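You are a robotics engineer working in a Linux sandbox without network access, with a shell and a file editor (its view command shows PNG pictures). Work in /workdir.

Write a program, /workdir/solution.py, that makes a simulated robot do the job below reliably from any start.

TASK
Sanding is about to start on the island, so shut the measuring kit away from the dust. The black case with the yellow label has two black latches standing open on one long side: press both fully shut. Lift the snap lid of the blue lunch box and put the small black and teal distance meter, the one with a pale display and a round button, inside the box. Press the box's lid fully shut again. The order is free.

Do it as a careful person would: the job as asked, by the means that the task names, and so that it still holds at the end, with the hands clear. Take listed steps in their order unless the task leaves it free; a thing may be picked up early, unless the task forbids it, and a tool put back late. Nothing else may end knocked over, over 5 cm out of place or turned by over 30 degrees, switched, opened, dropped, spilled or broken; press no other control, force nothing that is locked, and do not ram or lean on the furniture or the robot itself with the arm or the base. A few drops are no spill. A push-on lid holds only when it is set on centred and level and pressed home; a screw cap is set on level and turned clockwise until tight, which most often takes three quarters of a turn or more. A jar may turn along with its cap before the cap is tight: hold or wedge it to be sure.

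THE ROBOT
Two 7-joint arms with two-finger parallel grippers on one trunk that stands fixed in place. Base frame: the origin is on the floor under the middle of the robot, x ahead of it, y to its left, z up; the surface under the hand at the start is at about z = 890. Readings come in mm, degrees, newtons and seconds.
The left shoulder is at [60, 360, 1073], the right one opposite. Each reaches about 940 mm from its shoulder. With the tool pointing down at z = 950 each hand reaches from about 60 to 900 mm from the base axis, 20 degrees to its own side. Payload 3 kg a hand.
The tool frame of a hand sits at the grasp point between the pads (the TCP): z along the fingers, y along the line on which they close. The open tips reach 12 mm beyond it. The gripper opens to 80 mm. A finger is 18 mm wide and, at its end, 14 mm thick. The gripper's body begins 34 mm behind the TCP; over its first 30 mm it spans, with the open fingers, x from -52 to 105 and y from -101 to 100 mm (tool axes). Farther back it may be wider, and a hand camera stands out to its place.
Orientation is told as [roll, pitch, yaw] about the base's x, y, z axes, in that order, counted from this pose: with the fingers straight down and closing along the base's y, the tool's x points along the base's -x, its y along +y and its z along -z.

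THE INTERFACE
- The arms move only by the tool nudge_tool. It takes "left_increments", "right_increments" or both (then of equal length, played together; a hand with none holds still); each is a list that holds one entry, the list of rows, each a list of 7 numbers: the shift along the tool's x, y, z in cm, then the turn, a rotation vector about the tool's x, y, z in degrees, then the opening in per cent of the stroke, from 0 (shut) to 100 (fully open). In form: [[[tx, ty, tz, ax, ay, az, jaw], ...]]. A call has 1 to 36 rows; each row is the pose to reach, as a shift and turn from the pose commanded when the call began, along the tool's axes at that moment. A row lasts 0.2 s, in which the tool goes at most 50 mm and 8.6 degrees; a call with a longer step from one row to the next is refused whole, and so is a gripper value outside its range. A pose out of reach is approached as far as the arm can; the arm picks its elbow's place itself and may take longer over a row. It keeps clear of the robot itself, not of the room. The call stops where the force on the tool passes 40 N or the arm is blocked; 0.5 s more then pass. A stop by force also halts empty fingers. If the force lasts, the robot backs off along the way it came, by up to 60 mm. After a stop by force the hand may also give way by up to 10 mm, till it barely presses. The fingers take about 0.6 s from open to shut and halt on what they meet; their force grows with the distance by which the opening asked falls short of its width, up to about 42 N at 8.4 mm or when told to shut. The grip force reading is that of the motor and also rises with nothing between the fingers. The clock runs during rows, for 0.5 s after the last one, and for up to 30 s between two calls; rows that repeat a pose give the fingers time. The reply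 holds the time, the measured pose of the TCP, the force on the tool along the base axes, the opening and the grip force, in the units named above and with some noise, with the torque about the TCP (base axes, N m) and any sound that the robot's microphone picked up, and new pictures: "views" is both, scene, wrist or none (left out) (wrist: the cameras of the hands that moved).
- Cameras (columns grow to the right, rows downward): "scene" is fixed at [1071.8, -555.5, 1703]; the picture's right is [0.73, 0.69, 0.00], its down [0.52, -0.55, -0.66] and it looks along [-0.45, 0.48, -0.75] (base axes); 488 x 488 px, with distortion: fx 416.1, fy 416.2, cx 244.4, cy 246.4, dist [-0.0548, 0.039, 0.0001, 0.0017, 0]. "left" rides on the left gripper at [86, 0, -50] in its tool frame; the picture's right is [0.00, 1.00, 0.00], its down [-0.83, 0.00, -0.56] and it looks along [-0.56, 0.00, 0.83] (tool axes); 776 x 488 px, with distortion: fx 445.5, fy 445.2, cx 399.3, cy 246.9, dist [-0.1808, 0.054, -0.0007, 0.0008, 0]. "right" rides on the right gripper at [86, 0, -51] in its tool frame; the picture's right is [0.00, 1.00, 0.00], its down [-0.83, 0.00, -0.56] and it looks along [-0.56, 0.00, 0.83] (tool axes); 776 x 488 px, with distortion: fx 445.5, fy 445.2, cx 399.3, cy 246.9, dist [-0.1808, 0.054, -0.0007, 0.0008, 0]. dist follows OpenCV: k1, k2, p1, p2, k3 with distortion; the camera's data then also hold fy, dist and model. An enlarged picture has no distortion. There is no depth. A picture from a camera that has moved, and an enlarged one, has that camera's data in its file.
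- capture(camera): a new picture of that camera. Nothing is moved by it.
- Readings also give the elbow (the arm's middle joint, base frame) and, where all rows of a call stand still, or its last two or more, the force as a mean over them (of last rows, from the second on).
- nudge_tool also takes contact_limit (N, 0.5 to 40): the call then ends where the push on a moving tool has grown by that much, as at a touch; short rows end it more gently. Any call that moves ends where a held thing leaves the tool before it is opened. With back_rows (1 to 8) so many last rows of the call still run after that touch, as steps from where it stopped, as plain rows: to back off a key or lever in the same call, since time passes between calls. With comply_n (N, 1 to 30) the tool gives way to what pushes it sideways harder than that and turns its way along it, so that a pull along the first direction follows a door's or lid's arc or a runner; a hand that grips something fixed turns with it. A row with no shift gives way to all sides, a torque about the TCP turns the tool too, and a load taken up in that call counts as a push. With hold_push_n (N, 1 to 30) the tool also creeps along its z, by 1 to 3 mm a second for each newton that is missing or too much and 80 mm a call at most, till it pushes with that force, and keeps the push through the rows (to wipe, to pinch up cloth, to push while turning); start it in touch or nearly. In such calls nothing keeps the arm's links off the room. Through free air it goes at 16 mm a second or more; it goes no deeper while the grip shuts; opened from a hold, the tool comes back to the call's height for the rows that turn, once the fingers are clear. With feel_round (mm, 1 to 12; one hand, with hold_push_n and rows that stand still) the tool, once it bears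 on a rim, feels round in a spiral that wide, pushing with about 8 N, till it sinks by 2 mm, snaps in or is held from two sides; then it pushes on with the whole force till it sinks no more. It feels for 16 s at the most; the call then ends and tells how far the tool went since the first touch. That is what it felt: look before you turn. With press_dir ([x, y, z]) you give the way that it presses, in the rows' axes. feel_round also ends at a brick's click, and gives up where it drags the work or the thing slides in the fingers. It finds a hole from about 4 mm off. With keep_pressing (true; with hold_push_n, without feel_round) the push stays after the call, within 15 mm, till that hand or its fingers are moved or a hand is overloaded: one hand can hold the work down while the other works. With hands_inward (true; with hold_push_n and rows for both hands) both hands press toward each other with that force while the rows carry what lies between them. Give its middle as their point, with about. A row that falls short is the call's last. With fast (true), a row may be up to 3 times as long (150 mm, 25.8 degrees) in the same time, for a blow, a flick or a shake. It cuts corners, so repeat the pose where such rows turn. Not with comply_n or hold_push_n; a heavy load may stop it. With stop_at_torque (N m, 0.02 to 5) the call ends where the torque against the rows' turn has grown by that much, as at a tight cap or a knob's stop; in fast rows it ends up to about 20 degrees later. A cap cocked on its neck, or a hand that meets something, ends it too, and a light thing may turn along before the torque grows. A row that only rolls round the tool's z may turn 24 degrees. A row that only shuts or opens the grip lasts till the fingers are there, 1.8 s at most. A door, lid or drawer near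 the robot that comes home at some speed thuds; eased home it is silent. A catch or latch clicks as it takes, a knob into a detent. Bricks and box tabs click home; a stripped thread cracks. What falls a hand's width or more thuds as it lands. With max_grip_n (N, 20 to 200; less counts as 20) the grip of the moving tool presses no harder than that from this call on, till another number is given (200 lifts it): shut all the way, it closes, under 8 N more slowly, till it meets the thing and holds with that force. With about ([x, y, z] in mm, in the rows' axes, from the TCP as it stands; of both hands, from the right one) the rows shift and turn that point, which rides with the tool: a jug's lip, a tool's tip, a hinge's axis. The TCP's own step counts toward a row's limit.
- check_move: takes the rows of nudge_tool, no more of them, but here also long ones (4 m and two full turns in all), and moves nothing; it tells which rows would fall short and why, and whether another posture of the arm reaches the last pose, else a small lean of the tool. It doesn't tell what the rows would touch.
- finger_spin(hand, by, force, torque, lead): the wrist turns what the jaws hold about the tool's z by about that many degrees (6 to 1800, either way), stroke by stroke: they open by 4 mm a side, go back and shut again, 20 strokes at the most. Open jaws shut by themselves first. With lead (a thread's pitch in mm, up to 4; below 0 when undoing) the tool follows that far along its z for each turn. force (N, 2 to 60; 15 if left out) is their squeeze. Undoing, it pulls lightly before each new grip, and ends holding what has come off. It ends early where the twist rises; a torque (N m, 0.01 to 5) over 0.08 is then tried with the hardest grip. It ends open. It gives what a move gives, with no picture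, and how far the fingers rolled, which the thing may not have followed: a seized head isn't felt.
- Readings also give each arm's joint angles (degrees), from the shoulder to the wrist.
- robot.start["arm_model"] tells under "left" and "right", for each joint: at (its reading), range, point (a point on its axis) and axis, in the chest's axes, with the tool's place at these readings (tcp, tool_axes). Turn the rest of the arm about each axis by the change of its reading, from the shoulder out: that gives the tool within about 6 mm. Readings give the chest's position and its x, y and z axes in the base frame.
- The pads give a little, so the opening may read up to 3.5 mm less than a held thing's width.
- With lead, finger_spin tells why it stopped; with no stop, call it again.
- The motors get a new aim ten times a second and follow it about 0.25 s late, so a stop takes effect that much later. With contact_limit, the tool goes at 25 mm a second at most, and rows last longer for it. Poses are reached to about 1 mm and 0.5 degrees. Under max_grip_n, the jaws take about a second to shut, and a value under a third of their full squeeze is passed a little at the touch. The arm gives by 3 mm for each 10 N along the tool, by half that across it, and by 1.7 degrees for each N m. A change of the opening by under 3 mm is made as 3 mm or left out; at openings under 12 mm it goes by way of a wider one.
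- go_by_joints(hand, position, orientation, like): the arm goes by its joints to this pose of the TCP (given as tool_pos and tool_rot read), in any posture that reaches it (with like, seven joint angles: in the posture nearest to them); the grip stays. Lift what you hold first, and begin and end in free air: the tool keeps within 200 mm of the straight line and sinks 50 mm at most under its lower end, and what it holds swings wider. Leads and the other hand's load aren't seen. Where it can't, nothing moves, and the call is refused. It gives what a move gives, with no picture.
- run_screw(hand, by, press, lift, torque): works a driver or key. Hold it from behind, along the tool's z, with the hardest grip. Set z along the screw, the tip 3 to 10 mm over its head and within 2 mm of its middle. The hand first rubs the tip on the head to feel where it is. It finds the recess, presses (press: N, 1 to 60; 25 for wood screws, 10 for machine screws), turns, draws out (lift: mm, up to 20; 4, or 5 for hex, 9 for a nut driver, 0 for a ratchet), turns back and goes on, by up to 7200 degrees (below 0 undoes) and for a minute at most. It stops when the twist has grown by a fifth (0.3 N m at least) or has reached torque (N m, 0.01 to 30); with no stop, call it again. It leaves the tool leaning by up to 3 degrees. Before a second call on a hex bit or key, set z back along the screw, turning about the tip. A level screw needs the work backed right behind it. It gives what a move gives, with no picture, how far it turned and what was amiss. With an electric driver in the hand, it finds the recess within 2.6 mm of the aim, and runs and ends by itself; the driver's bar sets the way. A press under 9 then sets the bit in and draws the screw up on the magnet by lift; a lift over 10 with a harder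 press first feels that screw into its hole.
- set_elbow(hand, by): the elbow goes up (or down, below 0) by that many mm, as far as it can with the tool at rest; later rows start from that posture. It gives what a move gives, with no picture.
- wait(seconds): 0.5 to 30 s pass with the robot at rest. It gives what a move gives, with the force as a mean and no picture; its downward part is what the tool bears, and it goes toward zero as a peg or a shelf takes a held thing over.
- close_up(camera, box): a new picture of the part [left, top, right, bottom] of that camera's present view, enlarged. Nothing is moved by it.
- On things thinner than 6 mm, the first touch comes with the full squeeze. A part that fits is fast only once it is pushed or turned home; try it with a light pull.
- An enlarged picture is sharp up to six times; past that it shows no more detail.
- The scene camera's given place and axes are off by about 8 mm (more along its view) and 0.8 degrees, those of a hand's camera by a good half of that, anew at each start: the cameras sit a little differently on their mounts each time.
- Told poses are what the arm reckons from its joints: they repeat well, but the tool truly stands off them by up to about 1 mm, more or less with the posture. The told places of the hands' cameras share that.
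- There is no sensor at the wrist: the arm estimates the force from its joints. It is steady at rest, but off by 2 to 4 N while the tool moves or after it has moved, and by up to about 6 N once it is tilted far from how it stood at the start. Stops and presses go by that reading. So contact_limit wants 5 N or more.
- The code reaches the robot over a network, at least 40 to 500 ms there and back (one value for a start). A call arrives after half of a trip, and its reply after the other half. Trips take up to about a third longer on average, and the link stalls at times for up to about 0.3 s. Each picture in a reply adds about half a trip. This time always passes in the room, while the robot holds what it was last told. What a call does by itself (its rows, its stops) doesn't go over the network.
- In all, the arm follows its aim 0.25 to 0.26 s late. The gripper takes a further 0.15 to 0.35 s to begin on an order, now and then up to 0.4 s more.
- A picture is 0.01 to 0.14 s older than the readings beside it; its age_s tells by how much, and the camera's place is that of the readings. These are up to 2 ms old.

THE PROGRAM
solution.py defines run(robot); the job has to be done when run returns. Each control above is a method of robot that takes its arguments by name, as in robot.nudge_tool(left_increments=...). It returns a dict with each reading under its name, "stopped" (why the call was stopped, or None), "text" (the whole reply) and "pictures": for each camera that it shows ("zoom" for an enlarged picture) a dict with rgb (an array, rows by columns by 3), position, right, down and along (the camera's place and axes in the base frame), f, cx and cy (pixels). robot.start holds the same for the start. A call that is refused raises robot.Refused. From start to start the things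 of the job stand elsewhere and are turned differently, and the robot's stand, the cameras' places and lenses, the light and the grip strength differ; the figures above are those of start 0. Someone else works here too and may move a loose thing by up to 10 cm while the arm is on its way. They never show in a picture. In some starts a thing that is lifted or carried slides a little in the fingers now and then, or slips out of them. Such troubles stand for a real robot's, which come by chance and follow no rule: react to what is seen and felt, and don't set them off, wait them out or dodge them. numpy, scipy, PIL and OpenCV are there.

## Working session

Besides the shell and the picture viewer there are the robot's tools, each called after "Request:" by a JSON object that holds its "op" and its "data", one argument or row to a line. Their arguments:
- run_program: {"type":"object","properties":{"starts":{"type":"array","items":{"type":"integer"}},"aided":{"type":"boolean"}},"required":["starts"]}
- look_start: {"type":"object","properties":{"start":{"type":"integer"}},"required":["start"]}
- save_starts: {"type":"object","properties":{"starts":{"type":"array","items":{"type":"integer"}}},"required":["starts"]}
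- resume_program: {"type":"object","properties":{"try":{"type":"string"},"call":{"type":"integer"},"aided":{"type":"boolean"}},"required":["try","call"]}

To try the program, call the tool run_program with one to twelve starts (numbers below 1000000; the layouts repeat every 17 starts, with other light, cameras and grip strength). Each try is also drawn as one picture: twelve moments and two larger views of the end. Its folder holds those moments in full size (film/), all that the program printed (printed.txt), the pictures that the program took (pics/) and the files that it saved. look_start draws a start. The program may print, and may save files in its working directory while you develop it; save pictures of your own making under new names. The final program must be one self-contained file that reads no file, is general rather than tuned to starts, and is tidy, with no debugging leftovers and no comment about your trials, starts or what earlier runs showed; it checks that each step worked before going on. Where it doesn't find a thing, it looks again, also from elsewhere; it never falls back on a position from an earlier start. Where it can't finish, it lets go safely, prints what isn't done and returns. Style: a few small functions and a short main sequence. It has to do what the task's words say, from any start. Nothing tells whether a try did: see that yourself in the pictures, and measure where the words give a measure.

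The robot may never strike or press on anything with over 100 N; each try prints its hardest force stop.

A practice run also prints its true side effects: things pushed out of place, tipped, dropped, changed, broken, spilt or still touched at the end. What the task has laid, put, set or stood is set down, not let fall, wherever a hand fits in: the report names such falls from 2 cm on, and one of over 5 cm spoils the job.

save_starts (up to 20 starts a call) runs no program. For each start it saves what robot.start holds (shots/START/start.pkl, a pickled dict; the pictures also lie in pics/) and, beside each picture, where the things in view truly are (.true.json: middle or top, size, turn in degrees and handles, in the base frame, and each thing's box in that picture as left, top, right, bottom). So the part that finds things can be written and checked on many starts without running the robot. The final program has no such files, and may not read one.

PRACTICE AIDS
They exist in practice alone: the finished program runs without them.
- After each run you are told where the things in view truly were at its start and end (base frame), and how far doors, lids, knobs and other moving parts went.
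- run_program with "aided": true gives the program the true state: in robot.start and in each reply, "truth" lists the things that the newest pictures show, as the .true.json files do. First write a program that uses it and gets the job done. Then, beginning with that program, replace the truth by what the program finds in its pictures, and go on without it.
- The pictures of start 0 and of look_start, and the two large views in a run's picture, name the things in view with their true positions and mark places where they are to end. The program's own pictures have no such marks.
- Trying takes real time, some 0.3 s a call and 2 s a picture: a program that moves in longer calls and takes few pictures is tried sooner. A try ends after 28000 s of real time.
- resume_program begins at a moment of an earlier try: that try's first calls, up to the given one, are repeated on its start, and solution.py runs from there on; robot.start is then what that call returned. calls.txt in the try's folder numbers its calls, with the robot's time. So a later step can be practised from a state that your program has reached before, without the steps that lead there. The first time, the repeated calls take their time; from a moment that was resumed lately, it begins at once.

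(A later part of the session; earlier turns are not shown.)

```bash
cd /workdir && sed -n 470,930p solution.py
```

```text
def right_yaw(yaw):
    return wrap(yaw, MID_YAW["right"])


def lip_pose(box, sense, lid=SHUT, out=15):
    """The pads beside the two ends of the lip, so far out from it. The sense picks the camera's side."""
    lean = lid - np.interp(lid, [5, 65], [20, 98])
    angles = [0, sense * lean, right_yaw(box[5] + 90 - 90 * sense)]
    return pose_at(to_base(box, swung([-144 - out, 0, 6], lid)), angles, [-6 * sense, 0, 9])


def lifting_way(box, sense):
    """The held lip's arc, till the lid is past its balance. It draws back the box that the fingers nudged."""
    return [lip_pose(np.r_[to_base(box, [3 - lid / 16, 0, 0]), box[3:]], sense, lid, 0) for lid in range(0, 83, 2)]


def shutting_way(box, sense):
    """With the lid's edge between the open fingers, one pulls it over its balance and one lets it down.

    The hand leans so that the lip falls on the middle of the second pad, where nothing can catch it.
    """
    def pose(lid, spot, lean, pad):
        angles = [-lean * sense, 0, right_yaw(box[5] + 90 * sense)]
        return pose_at(to_base(box, swung(spot, lid)), angles, [0, pad[0] * sense, pad[1]])

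    astride = pose(LID_OPEN, [-134, 0, 28], 30, (-18, 2))
    pulling = [pose(lid, [-134, 0, 28], np.interp(lid, [60, 75, LID_OPEN], [29, 14, 30]), (-40, 2))
               for lid in range(LID_OPEN, 59, -3)]
    lowering = [pose(lid, [-146, 0, 3], min(35, 63 - lid), (40, 1)) for lid in range(36, 8, -3)]
    outside = shifted(astride, -45 * tool_axes(astride)[:, 2])
    return [outside, astride, *pulling, *lowering, pose(9, [-171, 0, 3], 35, (40, 1))]


def box_pose(box, sense, spot):
    """The upright hand at a spot of the box, its fingers closing across the box."""
    return np.r_[to_base(box, spot), 0, 0, right_yaw(box[5] + 90 * sense)]


def grip_pose(meter, sense, offset):
    """The fingers at the meter's sides, so far along it from its middle, and leaning as it does."""
    angles = [0, sense * meter[4], right_yaw(meter[5] + 90 - 90 * sense)]
    return pose_at(to_base(meter, [offset, 0, 0]), angles, [0, 0, GRIP_HEIGHT - METER_TOP])


def slide_pose(place, spot, pitch, yaw):
    """The fingertips on a spot of a thing's top, given by its own x and its height."""
    return pose_at(to_base(place, [spot[0], 0, 0]) + [0, 0, spot[1]], [0, pitch, yaw], [9 * (pitch < 0), 0, 12])


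def latch_pose(case, pivot, yaw, angle=100, out=25):
    """The shut fingertips on the arc of a latch's outer face, so far out from it."""
    spot = swung([0, 0, 31], -angle, pivot) - [out, 0, 0]
    return pose_at(to_base(case, spot), [0, -30, wrap(case[5] + yaw, MID_YAW["left"])], [-9, 0, 12])


def latch_yaws(case, pivot, blocks):
    return [yaw for yaw in (0, -20, 20, -35, 35)
            if feasible("left", [latch_pose(case, pivot, yaw), latch_pose(case, pivot, yaw, SHUT, 0)], blocks, jaw=0)]


def lifting_senses(box, blocks, margin=0):
    return [sense for sense in (1, -1)
            if feasible("right", [lip_pose(box, sense), *lifting_way(box, sense)[::4]], blocks, margin)]


def filling_senses(box, blocks, margin=0):
    """The ways round in which the hand can both lay the meter in and shut the lid."""
    senses = sorted((1, -1), key=lambda sense: abs(right_yaw(box[5] + 90 * sense) - MID_YAW["right"]))
    return [sense for sense in senses
            if feasible("right", [box_pose(box, sense, [-6, y, GRIP_HEIGHT]) for y in (-15, 15)], blocks, margin)
            and feasible("right", shutting_way(box, sense)[::3], blocks, margin)]


def grips(meter, blocks, margin=0):
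    senses = sorted((1, -1), key=lambda sense: abs(grip_pose(meter, sense, 0)[5] - MID_YAW["right"]))
    offsets = (0, -15, 15, -30, 30) + ((-45, 45) if margin < 0 else ())
    return [(sense, offset) for offset in offsets for sense in senses
            if feasible("right", [grip_pose(meter, sense, offset)], blocks, margin)]


def roomiest(choices, place, blocks):
    """The first of the choices that leave the hand the most room."""
    for margin in MARGINS:
        for choice in choices(place, blocks, margin):
            return choice
    raise Unfinished("the hand has no room to work")


def box_suits(box, case, margin):
    """Whether the box can be opened, filled and shut at this place."""
    return (lifting_senses(box, case, margin) and filling_senses(box, case, margin)
            and gap(filled(box_blocks(box, 50) + box_blocks(box, LID_OPEN)), case) > 3 + margin)


def meter_suits(meter, box, case, margin):
    """Whether the meter is out of the way of the lid's lifting, and can then be gripped."""
    opened = box_blocks(box, LID_OPEN)
    return (gap(filled(meter_blocks(meter)), opened) > 3 + margin and grips(meter, opened + case, margin)
            and lifting_senses(box, meter_blocks(meter, margin) + case, min(margin, 0)))


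def slide_leans(place, shift, spot, jaw, blocks):
    """The pitches and yaws at which the hand can slide a thing by that spot of its top."""
    track = np.linspace(place, shifted(place, shift), 5)
    for yaw, pitch in itertools.product((0, 30, -30, 60, -60, 90, -90, 120, 150, 180), (-25, 0)):
        lean = pitch, azimuth("right", place) + yaw
        if feasible("right", [slide_pose(passed, spot, *lean) for passed in track], blocks, jaw=jaw):
            yield lean


def swept(blocks, shift):
    """Points of the blocks along a straight slide, but for its very beginning."""
    return filled(blocks) + np.linspace(15 / max(np.linalg.norm(shift), 15), 1, 8)[:, None, None] * shift


def shifts(place, suits, margin, grasp, outline, blocks):
    """The slides that bring a thing to a place that suits, shortest first; no slide if it suits where it is."""
    if suits(place, margin):
        yield np.zeros(3)
    for shift in sorted(lattice((-210, -210, 0), (210, 210, 0), 15), key=np.linalg.norm)[1:]:
        x, y, _ = place[:3] + shift
        in_bounds = min(place[0], NEAREST[grasp]) <= x <= max(place[0], 805) and y >= min(place[1], -420)
        if (in_bounds and gap(swept(outline, shift), blocks) > 0 and suits(shifted(place, shift), margin + 8)
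                and any(slide_leans(place, shift, *grasp, blocks))):
            yield shift


def plan_slides(box, lid, meter, case):
    """How far to slide the meter, and then the box, so that the hand can work on both; None if it can't."""
    standing, slack = box_blocks(box, lid), 5 if lid == SHUT else MARGINS[-1]
    box_shifts = shifts(box, lambda place, margin: box_suits(place, case, margin), slack, BOX_GRASP, standing, case)
    for box_shift in itertools.islice(box_shifts, 0, 100, 10):
        track, slid = swept(standing, box_shift), shifted(box, box_shift)

        def suits(place, margin):
            return gap(track, meter_blocks(place)) > margin and meter_suits(place, slid, case, margin)

        for meter_shift in shifts(meter, suits, slack, METER_GRASP, meter_blocks(meter), standing + case):
            return meter_shift, box_shift
    return None


def low_way(start, goal, blocks, load):
    """The shortest level way past the blocks, straight or by a lane across the island, or None."""
    def corner(x, y, end):
        return np.r_[x, y, goal[2], end[3:]]

    ways = [[start, corner(x, y, end), goal]
            for x in range(580, 801, 55) for y in range(-480, 121, 55) for end in (start, goal)]
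    ways += [[start, corner(x, start[1], goal), corner(x, goal[1] - y, goal), goal]
             for x in range(580, 801, 20) for y in (0, 30)]
    for way in [[start, goal]] + sorted(ways, key=lambda way: sum(map(apart, way, way[1:]))):
        poses = in_steps(way, 20)
        if np.max(overreach("right", poses)) <= 0 and gap(hand_points(poses, 55, load), blocks) > 8:
            return poses
    return None


# ---------------------------------------------------------------- the steps

class Bench:
    """The two arms and what is known of the three things."""

    def __init__(self, robot):
        self.left, self.right = Arm(robot, "left"), Arm(robot, "right")
        self.box = Thing("lunch box", box_shape, [(SHUT, 0, 0, 0), (LID_OPEN, 0, 0, 0)],
                         "blue", [(0, 0, 60), (80, 0, 60)], 3000, 0.55)
        self.meter = Thing("distance meter", meter_shape, FALLEN[:1], "teal", [(58, 0, 25), (-58, 0, 25)], 40, 0.2)
        self.case = Thing("case", case_shape, [(None, 0, 0, 0)], "yellow", [(47, 54, 107)], 600, 0.45)
        self.box_shift = np.zeros(3)
        left_view, right_view = self.left.view(), self.right.view()
        for thing, view in ((self.case, left_view), (self.box, right_view), (self.meter, right_view)):
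            thing.spot([view])


def travel(arm, goal):
    """Rise, cross over everything and come down to the goal, the last part by feel; False at a touch."""
    goal = within_reach(arm.side, goal)
    up, down = ascent(arm.side, arm.pose), np.vstack([ascent(arm.side, goal)[::-1], goal])
    high = down[:, 2] > TABLE + 150
    across = within_reach(arm.side, in_steps([up[-1], down[0]], 40))
    return arm.move(*up, *across, *down[high]) and arm.move(*down[~high], contact_limit=TOUCH)


def viewpoint(arm, thing, attempt):
    """A pose whose camera looks down on the thing; it varies with the attempt."""
    place, toward = thing.place, azimuth(arm.side, thing.place)
    if thing.shape is box_shape:
        yaw = wrap(2 * place[5] + 180, 2 * toward + 40) / 2
        aside = 69 * np.sign(wrap(yaw - toward)) * (-1) ** (attempt // 2)
        behind = [-170, aside, 0]
    elif thing.shape is case_shape:
        yaw, behind = wrap(place[5], MID_YAW[arm.side]), [-100, 40 * (0, 1, -1)[attempt % 3], 0]
    else:
        yaw, behind = toward + (0, 90, -60)[attempt % 3], [-110, 0, 0]
    camera = np.r_[place[:2], CRUISE + 50] + turn([0, 0, yaw]) @ behind
    return pose_at(camera, [0, 0, yaw], [86, 0, -50])


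def find(arm, thing):
    """Locate a thing from right above it; where it is not seen, search from several lookouts."""
    outward = np.sign(SHOULDER[arm.side][1])
    lookouts = itertools.cycle([(560, 220), (560, 0), (430, 150), (560, 430), (680, 250), (430, 400)])
    views, seen = [], thing.place is not None
    for attempt in range(14):
        expected = thing.place if seen else None
        if seen:
            travel(arm, viewpoint(arm, thing, attempt))
        else:
            x, y = next(lookouts)
            travel(arm, np.array([x, outward * y, TABLE + 340, 0, 0, 0]))
            views = []
        views = [*views, arm.look()][-thing.views_needed:]
        seen = thing.spot(views)
        if seen and expected is not None and apart(expected, thing.place) < 25 and len(views) == thing.views_needed:
            return views[-1]
    raise Unfinished(f"the {thing.name} was not found")


def close_in(arm, thing, aim, heights):
    """Come down over aim(place), looking from each height; False if the thing has been moved."""
    arm.jaw = 80
    for index, height in enumerate(heights):
        pose = within_reach(arm.side, raised(aim(thing.place), height))
        arrived = arm.move(pose, contact_limit=TOUCH) if index else travel(arm, pose)
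        if not (arrived and thing.confirm(arm.look())):
            return False
    return True


def feel_down(arm, pose):
    """Lower the hand by feel till it touches something; how far above the pose that is."""
    if arm.move(raised(pose, 8), contact_limit=TOUCH):
        arm.move(raised(pose, -10), step=2, contact_limit=6)
    return arm.pose[2] - pose[2]


def slide(bench, thing, shift):
    """Slide the shut box or the meter by the fingertips on its top."""
    arm, blocks = bench.right, case_blocks(bench.case.place)
    spot, jaw = BOX_GRASP if thing is bench.box else METER_GRASP
    if thing is bench.meter:
        blocks += box_blocks(bench.box.place, bench.box.state)
    lean = next(slide_leans(thing.place, shift, spot, jaw, blocks), None)
    if lean is None:
        raise Unfinished(f"the hand has no room to slide the {thing.name}")
    if not close_in(arm, thing, lambda place: slide_pose(place, spot, *lean), (45,)):
        return
    arm.set_jaw(jaw)
    if -7 < feel_down(arm, slide_pose(thing.place, spot, *lean)) < 20:
        down = tool_axes(arm.pose).T @ [0, 0, -1]
        goal = shifted(arm.pose, shift * (1 + 4 / np.linalg.norm(shift)))
        arm.move(goal, step=6, hold_push_n=6, press_dir=down.tolist())
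        thing.place = shifted(thing.place, shift)
        bench.box_shift += shift * (thing is bench.box)
    arm.move(raised(arm.pose, 40))
    arm.set_jaw(80)


def make_room(bench):
    """Slide the meter or the box to where the hand can work on both; False if neither has to move."""
    box, meter, case = bench.box, bench.meter, case_blocks(bench.case.place)
    if (box.state == LID_OPEN and filling_senses(box.place, case, MARGINS[-1])
            and grips(meter.place, box_blocks(box.place, LID_OPEN) + case, MARGINS[-1])):
        return False
    plan = plan_slides(box.place, box.state, meter.place, case)
    lid_is_free = gap(filled(meter_blocks(meter.place)), box_blocks(box.place)) > 0
    if box.state == LID_OPEN and lid_is_free and (plan is None or plan[1].any()):
        shut_lid(bench)
    elif plan is not None and plan[0].any():
        slide(bench, meter, plan[0])
    elif plan is None or box.state == LID_OPEN:
        raise Unfinished("the hand has no room to work on the lunch box and the distance meter")
    elif plan[1].any():
        slide(bench, box, plan[1])
    else:
        return False
    return True


def lift_lid(bench):
    """Take the lip by its two ends and swing the lid over its balance."""
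    arm, box = bench.right, bench.box
    sense = roomiest(lifting_senses, box.place, case_blocks(bench.case.place) + meter_blocks(bench.meter.place))
    if not (close_in(arm, box, lambda place: lip_pose(place, sense), (80,))
            and arm.move(lip_pose(box.place, sense), contact_limit=TOUCH) and box.stays(arm.look())):
        return
    arm.move(lip_pose(box.place, sense, out=-3), step=3, contact_limit=TOUCH)
    if arm.set_jaw(LIP_WIDTH - 2) > LIP_WIDTH - 1:
        arm.move(*lifting_way(box.place, sense))
    arm.set_jaw(80)
    arm.move(shifted(arm.pose, -30 * tool_axes(arm.pose)[:, 2]), step=10)


def lower(arm, floor=0):
    """Lower the held meter by feel; how far above a floor of that height it comes to rest."""
    return feel_down(arm, np.r_[arm.pose[:2], TABLE + floor + arm.load[:, 2].max(), arm.pose[3:]])


def let_go(arm):
    arm.set_jaw(66)
    arm.load = None
    arm.move(raised(arm.pose, 45), step=10)
    arm.set_jaw(80)


def carry(bench, goal):
    """Take the meter to the goal, low over the island where there is a way."""
    arm = bench.right
    blocks = box_blocks(bench.box.place, LID_OPEN) + case_blocks(bench.case.place)
    lifted = within_reach("right", np.r_[arm.pose[:2], goal[2], 0, 0, arm.pose[5]])
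    way = low_way(lifted, goal, blocks, arm.load)
    return travel(arm, goal) if way is None else arm.move(lifted, *way, step=20)


def take_meter(bench, sense, offset):
    """Grip the meter by its sides; False if the fingers didn't get it."""
    arm, meter = bench.right, bench.meter
    if not close_in(arm, meter, lambda place: grip_pose(place, sense, offset), (100, 38)):
        return False
    grip = grip_pose(meter.place, sense, offset)
    if not arm.move(raised(grip, 30), grip, contact_limit=TOUCH) or arm.set_jaw(0) < 25:
        arm.set_jaw(80)
        return False
    arm.load = (filled(meter_blocks(meter.place)) - grip[:3]) @ tool_axes(grip)
    return True


def put_meter_in(bench):
    """Lay the meter on the box's floor; if something is in the way, lay it back."""
    arm, box, meter, case = bench.right, bench.box, bench.meter, case_blocks(bench.case.place)
    sense, offset = roomiest(grips, meter.place, box_blocks(box.place, LID_OPEN) + case)
    facing = roomiest(filling_senses, box.place, case)
    if not take_meter(bench, sense, offset):
        return
    grip, hang, aside = arm.pose, arm.load[:, 2].max(), facing * sense * offset / 2
    inside = (carry(bench, box_pose(box.place, facing, [-25, aside, hang + 58]))
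              and arm.move(box_pose(box.place, facing, [-6, aside, hang + 52])) and lower(arm, BOX_FLOOR) < 25)
    if arm.holds() and not inside:
        carry(bench, raised(grip, 58))
        lower(arm)
    meter.stances, meter.views_needed = (FALLEN[:1], 1) if inside and arm.holds() else (FALLEN, 3)
    meter.place = np.r_[arm.pose[:2], TABLE + METER_TOP, 0, 0, arm.pose[5] + 90 - 90 * sense]
    let_go(arm)


def shut_lid(bench):
    """Ease the open lid down and press it home; True if it clicked and lies flat."""
    arm, box, case = bench.right, bench.box, case_blocks(bench.case.place)
    sense = roomiest(filling_senses, box.place, case)
    if box.state == LID_OPEN:
        if not close_in(arm, box, lambda place: shutting_way(place, sense)[0], (0,)):
            return False
        arm.clicked = False
        outside, astride, *way, free = shutting_way(box.place, sense)
        if not (arm.move(outside, astride, contact_limit=TOUCH) and arm.move(*way) and arm.move(free, step=2)):
            return False
        find(arm, box)
    press = box_pose(box.place, sense, [-45, 0, BOX_TOP + 12])
    arm.jaw = 0
    if box.state != SHUT or not travel(arm, raised(press, 20)):
        return False
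    touched = not arm.move(raised(press, -10), step=2, contact_limit=15)
    flat = touched and arm.pose[2] < press[2] + 2.5
    arm.move(raised(press, 40))
    arm.set_jaw(80)
    return flat and arm.clicked


def press_latch(bench, pivot):
    """Swing a latch up and push it on, little by little, till it clicks."""
    arm, box, case = bench.left, bench.box, bench.case
    yaws = latch_yaws(case.place, pivot, [] if box.place is None else box_blocks(box.place, box.state))
    if not yaws:
        raise Unfinished("the hand cannot get at a latch of the case")
    if not close_in(arm, case, lambda place: latch_pose(place, pivot, yaws[0]), (160,)):
        return False
    arm.set_jaw(0)
    arm.clicked = False
    if arm.move(latch_pose(case.place, pivot, yaws[0]), contact_limit=TOUCH):
        arm.move(*(latch_pose(case.place, pivot, yaws[0], angle, 0) for angle in range(100, 19, -10)), step=5)
        for out in range(6, -11, -2):
            if arm.clicked or not arm.move(latch_pose(case.place, pivot, yaws[0], SHUT, out), step=2):
                break
        arm.move(latch_pose(case.place, pivot, yaws[0], SHUT, 40), step=15)
    arm.set_jaw(80)
    return arm.clicked


# ---------------------------------------------------------------- the job

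def stow_meter(bench):
    for _ in range(12):
        find(bench.right, bench.box)
        find(bench.right, bench.meter)
        if np.all(np.abs(to_own(bench.box.place, to_base(bench.meter.place, METER))[:, :2]) < RIM):
            return
        if not make_room(bench):
            (put_meter_in if bench.box.state == LID_OPEN else lift_lid)(bench)
    raise Unfinished("the distance meter is not in the lunch box")


def shut_box(bench):
    for _ in range(4):
        shut = shut_lid(bench)
        find(bench.right, bench.box)
        if shut and bench.box.state == SHUT:
            return
    raise Unfinished("the lunch box's lid is not pressed shut")


def return_box(bench):
    """Undo the sliding of the box, where it went far."""
    for _ in range(3):
        if np.linalg.norm(bench.box_shift) < 25:
            return
        slide(bench, bench.box, -bench.box_shift)
        find(bench.right, bench.box)
    raise Unfinished("the lunch box is not back in its place")


def shut_latches(bench):
    find(bench.left, bench.case)
    for index, pivot in enumerate(LATCH_PIVOTS):
        clicked = False
        for _ in range(4):
            clicked |= press_latch(bench, pivot)
            view = find(bench.left, bench.case)
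            if clicked and latch_share(view, bench.case.place, pivot) < 0.12:
                break
        else:
            print(f"Not done: the case's {('left', 'right')[index]} latch is not shut")


def pack_box(bench):
    find(bench.left, bench.case)
    travel(bench.left, PARK["left"])
    stow_meter(bench)
    shut_box(bench)
    return_box(bench)


def run(robot):
    bench = Bench(robot)
    for part, arm in ((pack_box, bench.right), (shut_latches, bench.left)):
        try:
            part(bench)
        except (Unfinished, robot.Refused) as trouble:
            print(f"Not done ({part.__name__.replace('_', ' ')}): {trouble}")
            if arm.holds():
                lower(arm)
            let_go(arm)
        travel(arm, PARK[arm.side])
```

Request:
{"op": "run_program", "data": {
  "starts": [306,307,308,309,310,311,312,313,314]
}}

```text
start 306: the program ran to its end; ended at 193 s after 78 calls; force stops 0; side effects: none; picture: runs/033_start306/film.png
truly, at the start (base frame, mm): laser case left latch middle [723.0, 221.0, 942.0], turned to 70.0 degrees (shut 0.0, open 70.0); laser case right latch middle [723.0, 59.0, 942.0], turned to 70.0 degrees (shut 0.0, open 70.0); lunch box lid middle [770.0, -325.0, 957.0], turned to -0.0 degrees (shut 0.0, open 105.0); distance meter middle [685.0, -104.0, 906.0], turned 66.0 degrees; lunch box middle [773.0, -325.0, 911.0], turned -88.0 degrees; laser case lid middle [850.0, 140.0, 986.0], turned to -0.0 degrees (shut 0.0, open 105.0); distance meter measure button middle [697.0, -77.0, 926.0], slid to -0.0 (shut 0.0, open 4.0); laser case middle [836.0, 140.0, 922.0], turned -90.0 degrees
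truly, at the end (base frame, mm): laser case left latch middle [743.0, 221.0, 956.0], turned to 0.0 degrees (shut 0.0, open 70.0); laser case right latch middle [743.0, 59.0, 956.0], turned to 0.1 degrees (shut 0.0, open 70.0); lunch box lid middle [769.0, -327.0, 957.0], turned to -0.0 degrees (shut 0.0, open 105.0); lunch box middle [772.0, -327.0, 911.0], turned -87.0 degrees
truly, parts that move: laser case left latch turns from 0 (shut) to 70 (open) degrees: 70 at the start, 0 to 70 on the way, 0 at the end; laser case right latch turns from 0 (shut) to 70 (open) degrees: 70 at the start, 0.1 to 70 on the way, 0.1 at the end; lunch box lid turns from 0 (shut) to 105 (open) degrees: -0 at the start, -0 to 105 on the way, -0 at the end; laser case lid turns from 0 (shut) to 105 (open) degrees: -0 at the start, -0 to -0 on the way, -0 at the end; distance meter measure button slides from 0 (shut) to 4 (open) mm: -0 at the start, -0 to -0 on the way, -0 at the end; third gable blank hole mark slides from 0 (shut) to 9 (open) mm: 0 at the start, 0 to 0 on the way, 0 at the end; first island cupboard left door turns from 0 (shut) to 88 (open) degrees: 0 at the start, 0 to 0 on the way, 0 at the end; second gable blank hole mark slides from 0 (shut) to 9 (open) mm: 0 at the start, 0 to 0 on the way, 0 at the end

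start 307: the program ran to its end; ended at 251 s after 108 calls; force stops 0; side effects: none; picture: runs/033_start307/film.png
truly, at the start (base frame, mm): laser case left latch middle [673.0, 221.0, 942.0], turned to 70.0 degrees (shut 0.0, open 70.0); laser case right latch middle [673.0, 59.0, 942.0], turned to 70.0 degrees (shut 0.0, open 70.0); lunch box lid middle [699.0, -318.0, 957.0], turned to -0.0 degrees (shut 0.0, open 105.0); distance meter middle [623.0, -119.0, 906.0], turned 110.0 degrees; lunch box middle [699.0, -320.0, 911.0], turned 170.0 degrees; laser case lid middle [800.0, 140.0, 986.0], turned to -0.0 degrees (shut 0.0, open 105.0); laser case middle [786.0, 140.0, 922.0], turned -90.0 degrees; distance meter measure button middle [613.0, -91.0, 926.0], slid to -0.0 (shut 0.0, open 4.0)
truly, at the end (base frame, mm): laser case left latch middle [693.0, 221.0, 956.0], turned to 0.0 degrees (shut 0.0, open 70.0); laser case right latch middle [693.0, 59.0, 956.0], turned to 0.1 degrees (shut 0.0, open 70.0); lunch box lid middle [697.0, -312.0, 957.0], turned to -0.0 degrees (shut 0.0, open 105.0); lunch box middle [696.0, -314.0, 911.0], turned 169.0 degrees
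truly, parts that move: laser case left latch turns from 0 (shut) to 70 (open) degrees: 70 at the start, 0 to 70 on the way, 0 at the end; laser case right latch turns from 0 (shut) to 70 (open) degrees: 70 at the start, 0.1 to 70 on the way, 0.1 at the end; lunch box lid turns from 0 (shut) to 105 (open) degrees: -0 at the start, -0 to 105 on the way, -0 at the end; laser case lid turns from 0 (shut) to 105 (open) degrees: -0 at the start, -0 to -0 on the way, -0 at the end; distance meter measure button slides from 0 (shut) to 4 (open) mm: -0 at the start, -0 to -0 on the way, -0 at the end; third gable blank hole mark slides from 0 (shut) to 9 (open) mm: 0 at the start, 0 to 0 on the way, 0 at the end; first island cupboard left door turns from 0 (shut) to 88 (open) degrees: 0 at the start, 0 to 0 on the way, 0 at the end; second gable blank hole mark slides from 0 (shut) to 9 (open) mm: 0 at the start, 0 to 0 on the way, 0 at the end

start 308: the program ran to its end; ended at 196 s after 78 calls; force stops 0; side effects: none; picture: runs/033_start308/film.png
truly, at the start (base frame, mm): laser case left latch middle [673.0, 171.0, 942.0], turned to 70.0 degrees (shut 0.0, open 70.0); laser case right latch middle [673.0, 9.0, 942.0], turned to 70.0 degrees (shut 0.0, open 70.0); lunch box lid middle [624.0, -409.0, 957.0], turned to -0.0 degrees (shut 0.0, open 105.0); distance meter middle [604.0, -104.0, 906.0], turned 82.0 degrees; lunch box middle [624.0, -412.0, 911.0], turned 174.0 degrees; laser case lid middle [800.0, 90.0, 986.0], turned to -0.0 degrees (shut 0.0, open 105.0); laser case middle [786.0, 90.0, 922.0], turned -90.0 degrees; distance meter measure button middle [608.0, -74.0, 926.0], slid to -0.0 (shut 0.0, open 4.0); third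 gable blank hole mark middle [902.0, 367.0, 907.0], slid to 0.0 (shut 0.0, open 9.0); gable blank middle [860.0, 430.0, 899.0], turned -88.0 degrees
truly, at the end (base frame, mm): laser case left latch middle [693.0, 171.0, 956.0], turned to 0.0 degrees (shut 0.0, open 70.0); laser case right latch middle [693.0, 9.0, 956.0], turned to 0.1 degrees (shut 0.0, open 70.0); lunch box lid middle [625.0, -406.0, 957.0], turned to -0.0 degrees (shut 0.0, open 105.0); lunch box middle [624.0, -409.0, 911.0], turned 173.0 degrees
truly, parts that move: laser case left latch turns from 0 (shut) to 70 (open) degrees: 70 at the start, 0 to 70 on the way, 0 at the end; laser case right latch turns from 0 (shut) to 70 (open) degrees: 70 at the start, 0.1 to 70 on the way, 0.1 at the end; lunch box lid turns from 0 (shut) to 105 (open) degrees: -0 at the start, -0 to 105 on the way, -0 at the end; laser case lid turns from 0 (shut) to 105 (open) degrees: -0 at the start, -0 to -0 on the way, -0 at the end; distance meter measure button slides from 0 (shut) to 4 (open) mm: -0 at the start, -0 to -0 on the way, -0 at the end; third gable blank hole mark slides from 0 (shut) to 9 (open) mm: 0 at the start, 0 to 0 on the way, 0 at the end; first island cupboard left door turns from 0 (shut) to 88 (open) degrees: 0 at the start, 0 to 0 on the way, 0 at the end; second gable blank hole mark slides from 0 (shut) to 9 (open) mm: 0 at the start, 0 to 0 on the way, 0 at the end

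start 309: the program ran to its end; ended at 232 s after 81 calls; force stops 0; side effects: none; picture: runs/033_start309/film.png
truly, at the start (base frame, mm): laser case left latch middle [673.0, 221.0, 942.0], turned to 70.0 degrees (shut 0.0, open 70.0); laser case right latch middle [673.0, 59.0, 942.0], turned to 70.0 degrees (shut 0.0, open 70.0); lunch box lid middle [776.0, -341.0, 957.0], turned to -0.0 degrees (shut 0.0, open 105.0); distance meter middle [592.0, -226.0, 906.0], turned 165.0 degrees; lunch box middle [779.0, -341.0, 911.0], turned -97.0 degrees; distance meter measure button middle [563.0, -218.0, 926.0], slid to -0.0 (shut 0.0, open 4.0); laser case lid middle [800.0, 140.0, 986.0], turned to -0.0 degrees (shut 0.0, open 105.0); laser case middle [786.0, 140.0, 922.0], turned -90.0 degrees
truly, at the end (base frame, mm): laser case left latch middle [692.0, 221.0, 956.0], turned to 0.1 degrees (shut 0.0, open 70.0); laser case right latch middle [692.0, 59.0, 956.0], turned to 0.1 degrees (shut 0.0, open 70.0); lunch box lid middle [776.0, -341.0, 957.0], turned to -0.0 degrees (shut 0.0, open 105.0); lunch box middle [778.0, -341.0, 911.0], turned -97.0 degrees
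truly, parts that move: laser case left latch turns from 0 (shut) to 70 (open) degrees: 70 at the start, 0.1 to 70 on the way, 0.1 at the end; laser case right latch turns from 0 (shut) to 70 (open) degrees: 70 at the start, 0.1 to 70 on the way, 0.1 at the end; lunch box lid turns from 0 (shut) to 105 (open) degrees: -0 at the start, -0 to 105 on the way, -0 at the end; distance meter measure button slides from 0 (shut) to 4 (open) mm: -0 at the start, -0 to -0 on the way, -0 at the end; laser case lid turns from 0 (shut) to 105 (open) degrees: -0 at the start, -0 to -0 on the way, -0 at the end; third gable blank hole mark slides from 0 (shut) to 9 (open) mm: 0 at the start, 0 to 0 on the way, 0 at the end; yellow tape measure hook slides from 0 (shut) to 75 (open) mm: -0 at the start, -0 to -0 on the way, -0 at the end; first island cupboard left door turns from 0 (shut) to 88 (open) degrees: 0 at the start, 0 to 0 on the way, 0 at the end

start 310: the program ran to its end; ended at 303 s after 113 calls; force stops 0; side effects: none; picture: runs/033_start310/film.png
truly, at the start (base frame, mm): laser case left latch middle [673.0, 171.0, 942.0], turned to 70.0 degrees (shut 0.0, open 70.0); laser case right latch middle [673.0, 9.0, 942.0], turned to 70.0 degrees (shut 0.0, open 70.0); lunch box lid middle [658.0, -357.0, 957.0], turned to -0.0 degrees (shut 0.0, open 105.0); distance meter middle [763.0, -171.0, 906.0], turned -11.0 degrees; lunch box middle [661.0, -357.0, 911.0], turned -87.0 degrees; laser case lid middle [800.0, 90.0, 986.0], turned to -0.0 degrees (shut 0.0, open 105.0); laser case middle [786.0, 90.0, 922.0], turned -90.0 degrees
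truly, at the end (base frame, mm): laser case left latch middle [693.0, 171.0, 956.0], turned to 0.0 degrees (shut 0.0, open 70.0); laser case right latch middle [693.0, 9.0, 956.0], turned to 0.1 degrees (shut 0.0, open 70.0); lunch box lid middle [657.0, -357.0, 957.0], turned to -0.0 degrees (shut 0.0, open 105.0); lunch box middle [660.0, -357.0, 911.0], turned -88.0 degrees
truly, parts that move: laser case left latch turns from 0 (shut) to 70 (open) degrees: 70 at the start, 0 to 70 on the way, 0 at the end; laser case right latch turns from 0 (shut) to 70 (open) degrees: 70 at the start, 0.1 to 70 on the way, 0.1 at the end; lunch box lid turns from 0 (shut) to 105 (open) degrees: -0 at the start, -0 to 105 on the way, -0 at the end; laser case lid turns from 0 (shut) to 105 (open) degrees: -0 at the start, -0 to -0 on the way, -0 at the end; distance meter measure button slides from 0 (shut) to 4 (open) mm: -0 at the start, -0 to -0 on the way, -0 at the end; third gable blank hole mark slides from 0 (shut) to 9 (open) mm: 0 at the start, 0 to 0 on the way, 0 at the end; first island cupboard left door turns from 0 (shut) to 88 (open) degrees: 0 at the start, 0 to 0 on the way, 0 at the end; yellow tape measure hook slides from 0 (shut) to 75 (open) mm: -0 at the start, -0 to -0 on the way, -0 at the end

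start 311: the program ran to its end; ended at 207 s after 91 calls; force stops 0; side effects: none; picture: runs/033_start311/film.png
truly, at the start (base frame, mm): laser case left latch middle [673.0, 271.0, 942.0], turned to 70.0 degrees (shut 0.0, open 70.0); laser case right latch middle [673.0, 109.0, 942.0], turned to 70.0 degrees (shut 0.0, open 70.0); lunch box lid middle [793.0, -187.0, 957.0], turned to -0.0 degrees (shut 0.0, open 105.0); distance meter middle [613.0, -215.0, 906.0], turned 18.0 degrees; lunch box middle [796.0, -188.0, 911.0], turned -108.0 degrees; distance meter measure button middle [641.0, -206.0, 926.0], slid to -0.0 (shut 0.0, open 4.0); laser case lid middle [800.0, 190.0, 986.0], turned to -0.0 degrees (shut 0.0, open 105.0); laser case middle [786.0, 190.0, 922.0], turned -90.0 degrees
truly, at the end (base frame, mm): laser case left latch middle [693.0, 271.0, 956.0], turned to 0.0 degrees (shut 0.0, open 70.0); laser case right latch middle [693.0, 109.0, 956.0], turned to 0.1 degrees (shut 0.0, open 70.0); lunch box lid middle [792.0, -188.0, 957.0], turned to -0.0 degrees (shut 0.0, open 105.0); lunch box middle [794.0, -189.0, 911.0], turned -109.0 degrees
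truly, parts that move: laser case left latch turns from 0 (shut) to 70 (open) degrees: 70 at the start, 0 to 70 on the way, 0 at the end; laser case right latch turns from 0 (shut) to 70 (open) degrees: 70 at the start, 0.1 to 70 on the way, 0.1 at the end; lunch box lid turns from 0 (shut) to 105 (open) degrees: -0 at the start, -0 to 105 on the way, -0 at the end; distance meter measure button slides from 0 (shut) to 4 (open) mm: -0 at the start, -0 to -0 on the way, -0 at the end; laser case lid turns from 0 (shut) to 105 (open) degrees: -0 at the start, -0 to -0 on the way, -0 at the end; third gable blank hole mark slides from 0 (shut) to 9 (open) mm: 0 at the start, 0 to 0 on the way, 0 at the end; first island cupboard left door turns from 0 (shut) to 88 (open) degrees: 0 at the start, 0 to 0 on the way, 0 at the end; second gable blank hole mark slides from 0 (shut) to 9 (open) mm: 0 at the start, 0 to 0 on the way, 0 at the end

start 312: the program ran to its end; ended at 218 s after 80 calls; force stops 0; side effects: none; picture: runs/033_start312/film.png
truly, at the start (base frame, mm): laser case left latch middle [723.0, 221.0, 942.0], turned to 70.0 degrees (shut 0.0, open 70.0); laser case right latch middle [723.0, 59.0, 942.0], turned to 70.0 degrees (shut 0.0, open 70.0); lunch box lid middle [735.0, -260.0, 957.0], turned to -0.0 degrees (shut 0.0, open 105.0); distance meter middle [625.0, -26.0, 906.0], turned -32.0 degrees; lunch box middle [737.0, -258.0, 911.0], turned -34.0 degrees; laser case lid middle [850.0, 140.0, 986.0], turned to -0.0 degrees (shut 0.0, open 105.0); distance meter measure button middle [651.0, -42.0, 926.0], slid to -0.0 (shut 0.0, open 4.0); laser case middle [836.0, 140.0, 922.0], turned -90.0 degrees
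truly, at the end (base frame, mm): laser case left latch middle [743.0, 221.0, 956.0], turned to 0.0 degrees (shut 0.0, open 70.0); laser case right latch middle [743.0, 59.0, 956.0], turned to 0.1 degrees (shut 0.0, open 70.0); lunch box lid middle [735.0, -260.0, 957.0], turned to -0.0 degrees (shut 0.0, open 105.0); lunch box middle [737.0, -258.0, 911.0], turned -34.0 degrees
truly, parts that move: laser case left latch turns from 0 (shut) to 70 (open) degrees: 70 at the start, 0 to 70 on the way, 0 at the end; laser case right latch turns from 0 (shut) to 70 (open) degrees: 70 at the start, 0.1 to 70 on the way, 0.1 at the end; lunch box lid turns from 0 (shut) to 105 (open) degrees: -0 at the start, -0 to 105 on the way, -0 at the end; laser case lid turns from 0 (shut) to 105 (open) degrees: -0 at the start, -0 to -0 on the way, -0 at the end; distance meter measure button slides from 0 (shut) to 4 (open) mm: -0 at the start, -0 to -0 on the way, -0 at the end; third gable blank hole mark slides from 0 (shut) to 9 (open) mm: 0 at the start, 0 to 0 on the way, 0 at the end; first island cupboard left door turns from 0 (shut) to 88 (open) degrees: 0 at the start, 0 to 0 on the way, 0 at the end; second gable blank hole mark slides from 0 (shut) to 9 (open) mm: 0 at the start, 0 to 0 on the way, 0 at the end

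start 313: the program ran to its end; ended at 186 s after 78 calls; force stops 0; side effects: none; picture: runs/033_start313/film.png
truly, at the start (base frame, mm): laser case left latch middle [673.0, 221.0, 942.0], turned to 70.0 degrees (shut 0.0, open 70.0); laser case right latch middle [673.0, 59.0, 942.0], turned to 70.0 degrees (shut 0.0, open 70.0); lunch box lid middle [763.0, -289.0, 957.0], turned to -0.0 degrees (shut 0.0, open 105.0); distance meter middle [562.0, -178.0, 906.0], turned 60.0 degrees; lunch box middle [765.0, -287.0, 911.0], turned -37.0 degrees; laser case lid middle [800.0, 140.0, 986.0], turned to -0.0 degrees (shut 0.0, open 105.0); laser case middle [786.0, 140.0, 922.0], turned -90.0 degrees; distance meter measure button middle [577.0, -152.0, 926.0], slid to -0.0 (shut 0.0, open 4.0)
truly, at the end (base frame, mm): laser case left latch middle [693.0, 221.0, 956.0], turned to 0.0 degrees (shut 0.0, open 70.0); laser case right latch middle [693.0, 59.0, 956.0], turned to 0.1 degrees (shut 0.0, open 70.0); lunch box lid middle [761.0, -292.0, 957.0], turned to -0.0 degrees (shut 0.0, open 105.0); lunch box middle [763.0, -290.0, 911.0], turned -38.0 degrees
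truly, parts that move: laser case left latch turns from 0 (shut) to 70 (open) degrees: 70 at the start, 0 to 70 on the way, 0 at the end; laser case right latch turns from 0 (shut) to 70 (open) degrees: 70 at the start, 0.1 to 70 on the way, 0.1 at the end; lunch box lid turns from 0 (shut) to 105 (open) degrees: -0 at the start, -0 to 105 on the way, -0 at the end; laser case lid turns from 0 (shut) to 105 (open) degrees: -0 at the start, -0 to -0 on the way, -0 at the end; distance meter measure button slides from 0 (shut) to 4 (open) mm: -0 at the start, -0 to -0 on the way, -0 at the end; third gable blank hole mark slides from 0 (shut) to 9 (open) mm: 0 at the start, 0 to 0 on the way, 0 at the end; yellow tape measure hook slides from 0 (shut) to 75 (open) mm: -0 at the start, -0 to -0 on the way, -0 at the end; first island cupboard left door turns from 0 (shut) to 88 (open) degrees: 0 at the start, 0 to 0 on the way, 0 at the end

start 314: the program ran to its end; ended at 260 s after 99 calls; force stops 0; side effects: none; picture: runs/033_start314/film.png
truly, at the start (base frame, mm): laser case left latch middle [673.0, 221.0, 942.0], turned to 70.0 degrees (shut 0.0, open 70.0); laser case right latch middle [673.0, 59.0, 942.0], turned to 70.0 degrees (shut 0.0, open 70.0); lunch box lid middle [708.0, -380.0, 957.0], turned to -0.0 degrees (shut 0.0, open 105.0); distance meter middle [661.0, -76.0, 906.0], turned -87.0 degrees; lunch box middle [709.0, -377.0, 911.0], turned -15.0 degrees; laser case lid middle [800.0, 140.0, 986.0], turned to -0.0 degrees (shut 0.0, open 105.0); distance meter measure button middle [663.0, -106.0, 926.0], slid to -0.0 (shut 0.0, open 4.0); laser case middle [786.0, 140.0, 922.0], turned -90.0 degrees
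truly, at the end (base frame, mm): laser case left latch middle [693.0, 221.0, 956.0], turned to 0.0 degrees (shut 0.0, open 70.0); laser case right latch middle [693.0, 59.0, 956.0], turned to 0.1 degrees (shut 0.0, open 70.0); lunch box lid middle [708.0, -380.0, 957.0], turned to -0.0 degrees (shut 0.0, open 105.0); lunch box middle [709.0, -378.0, 911.0], turned -14.0 degrees
truly, parts that move: laser case left latch turns from 0 (shut) to 70 (open) degrees: 70 at the start, 0 to 70 on the way, 0 at the end; laser case right latch turns from 0 (shut) to 70 (open) degrees: 70 at the start, 0.1 to 70 on the way, 0.1 at the end; lunch box lid turns from 0 (shut) to 105 (open) degrees: -0 at the start, -0 to 105 on the way, -0 at the end; laser case lid turns from 0 (shut) to 105 (open) degrees: -0 at the start, -0 to -0 on the way, -0 at the end; distance meter measure button slides from 0 (shut) to 4 (open) mm: -0 at the start, -0 to -0 on the way, -0 at the end; third gable blank hole mark slides from 0 (shut) to 9 (open) mm: 0 at the start, 0 to 0 on the way, 0 at the end; yellow tape measure hook slides from 0 (shut) to 75 (open) mm: -0 at the start, -0 to -0 on the way, -0 at the end; second gable blank hole mark slides from 0 (shut) to 9 (open) mm: 0 at the start, 0 to 0 on the way, 0 at the end
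```

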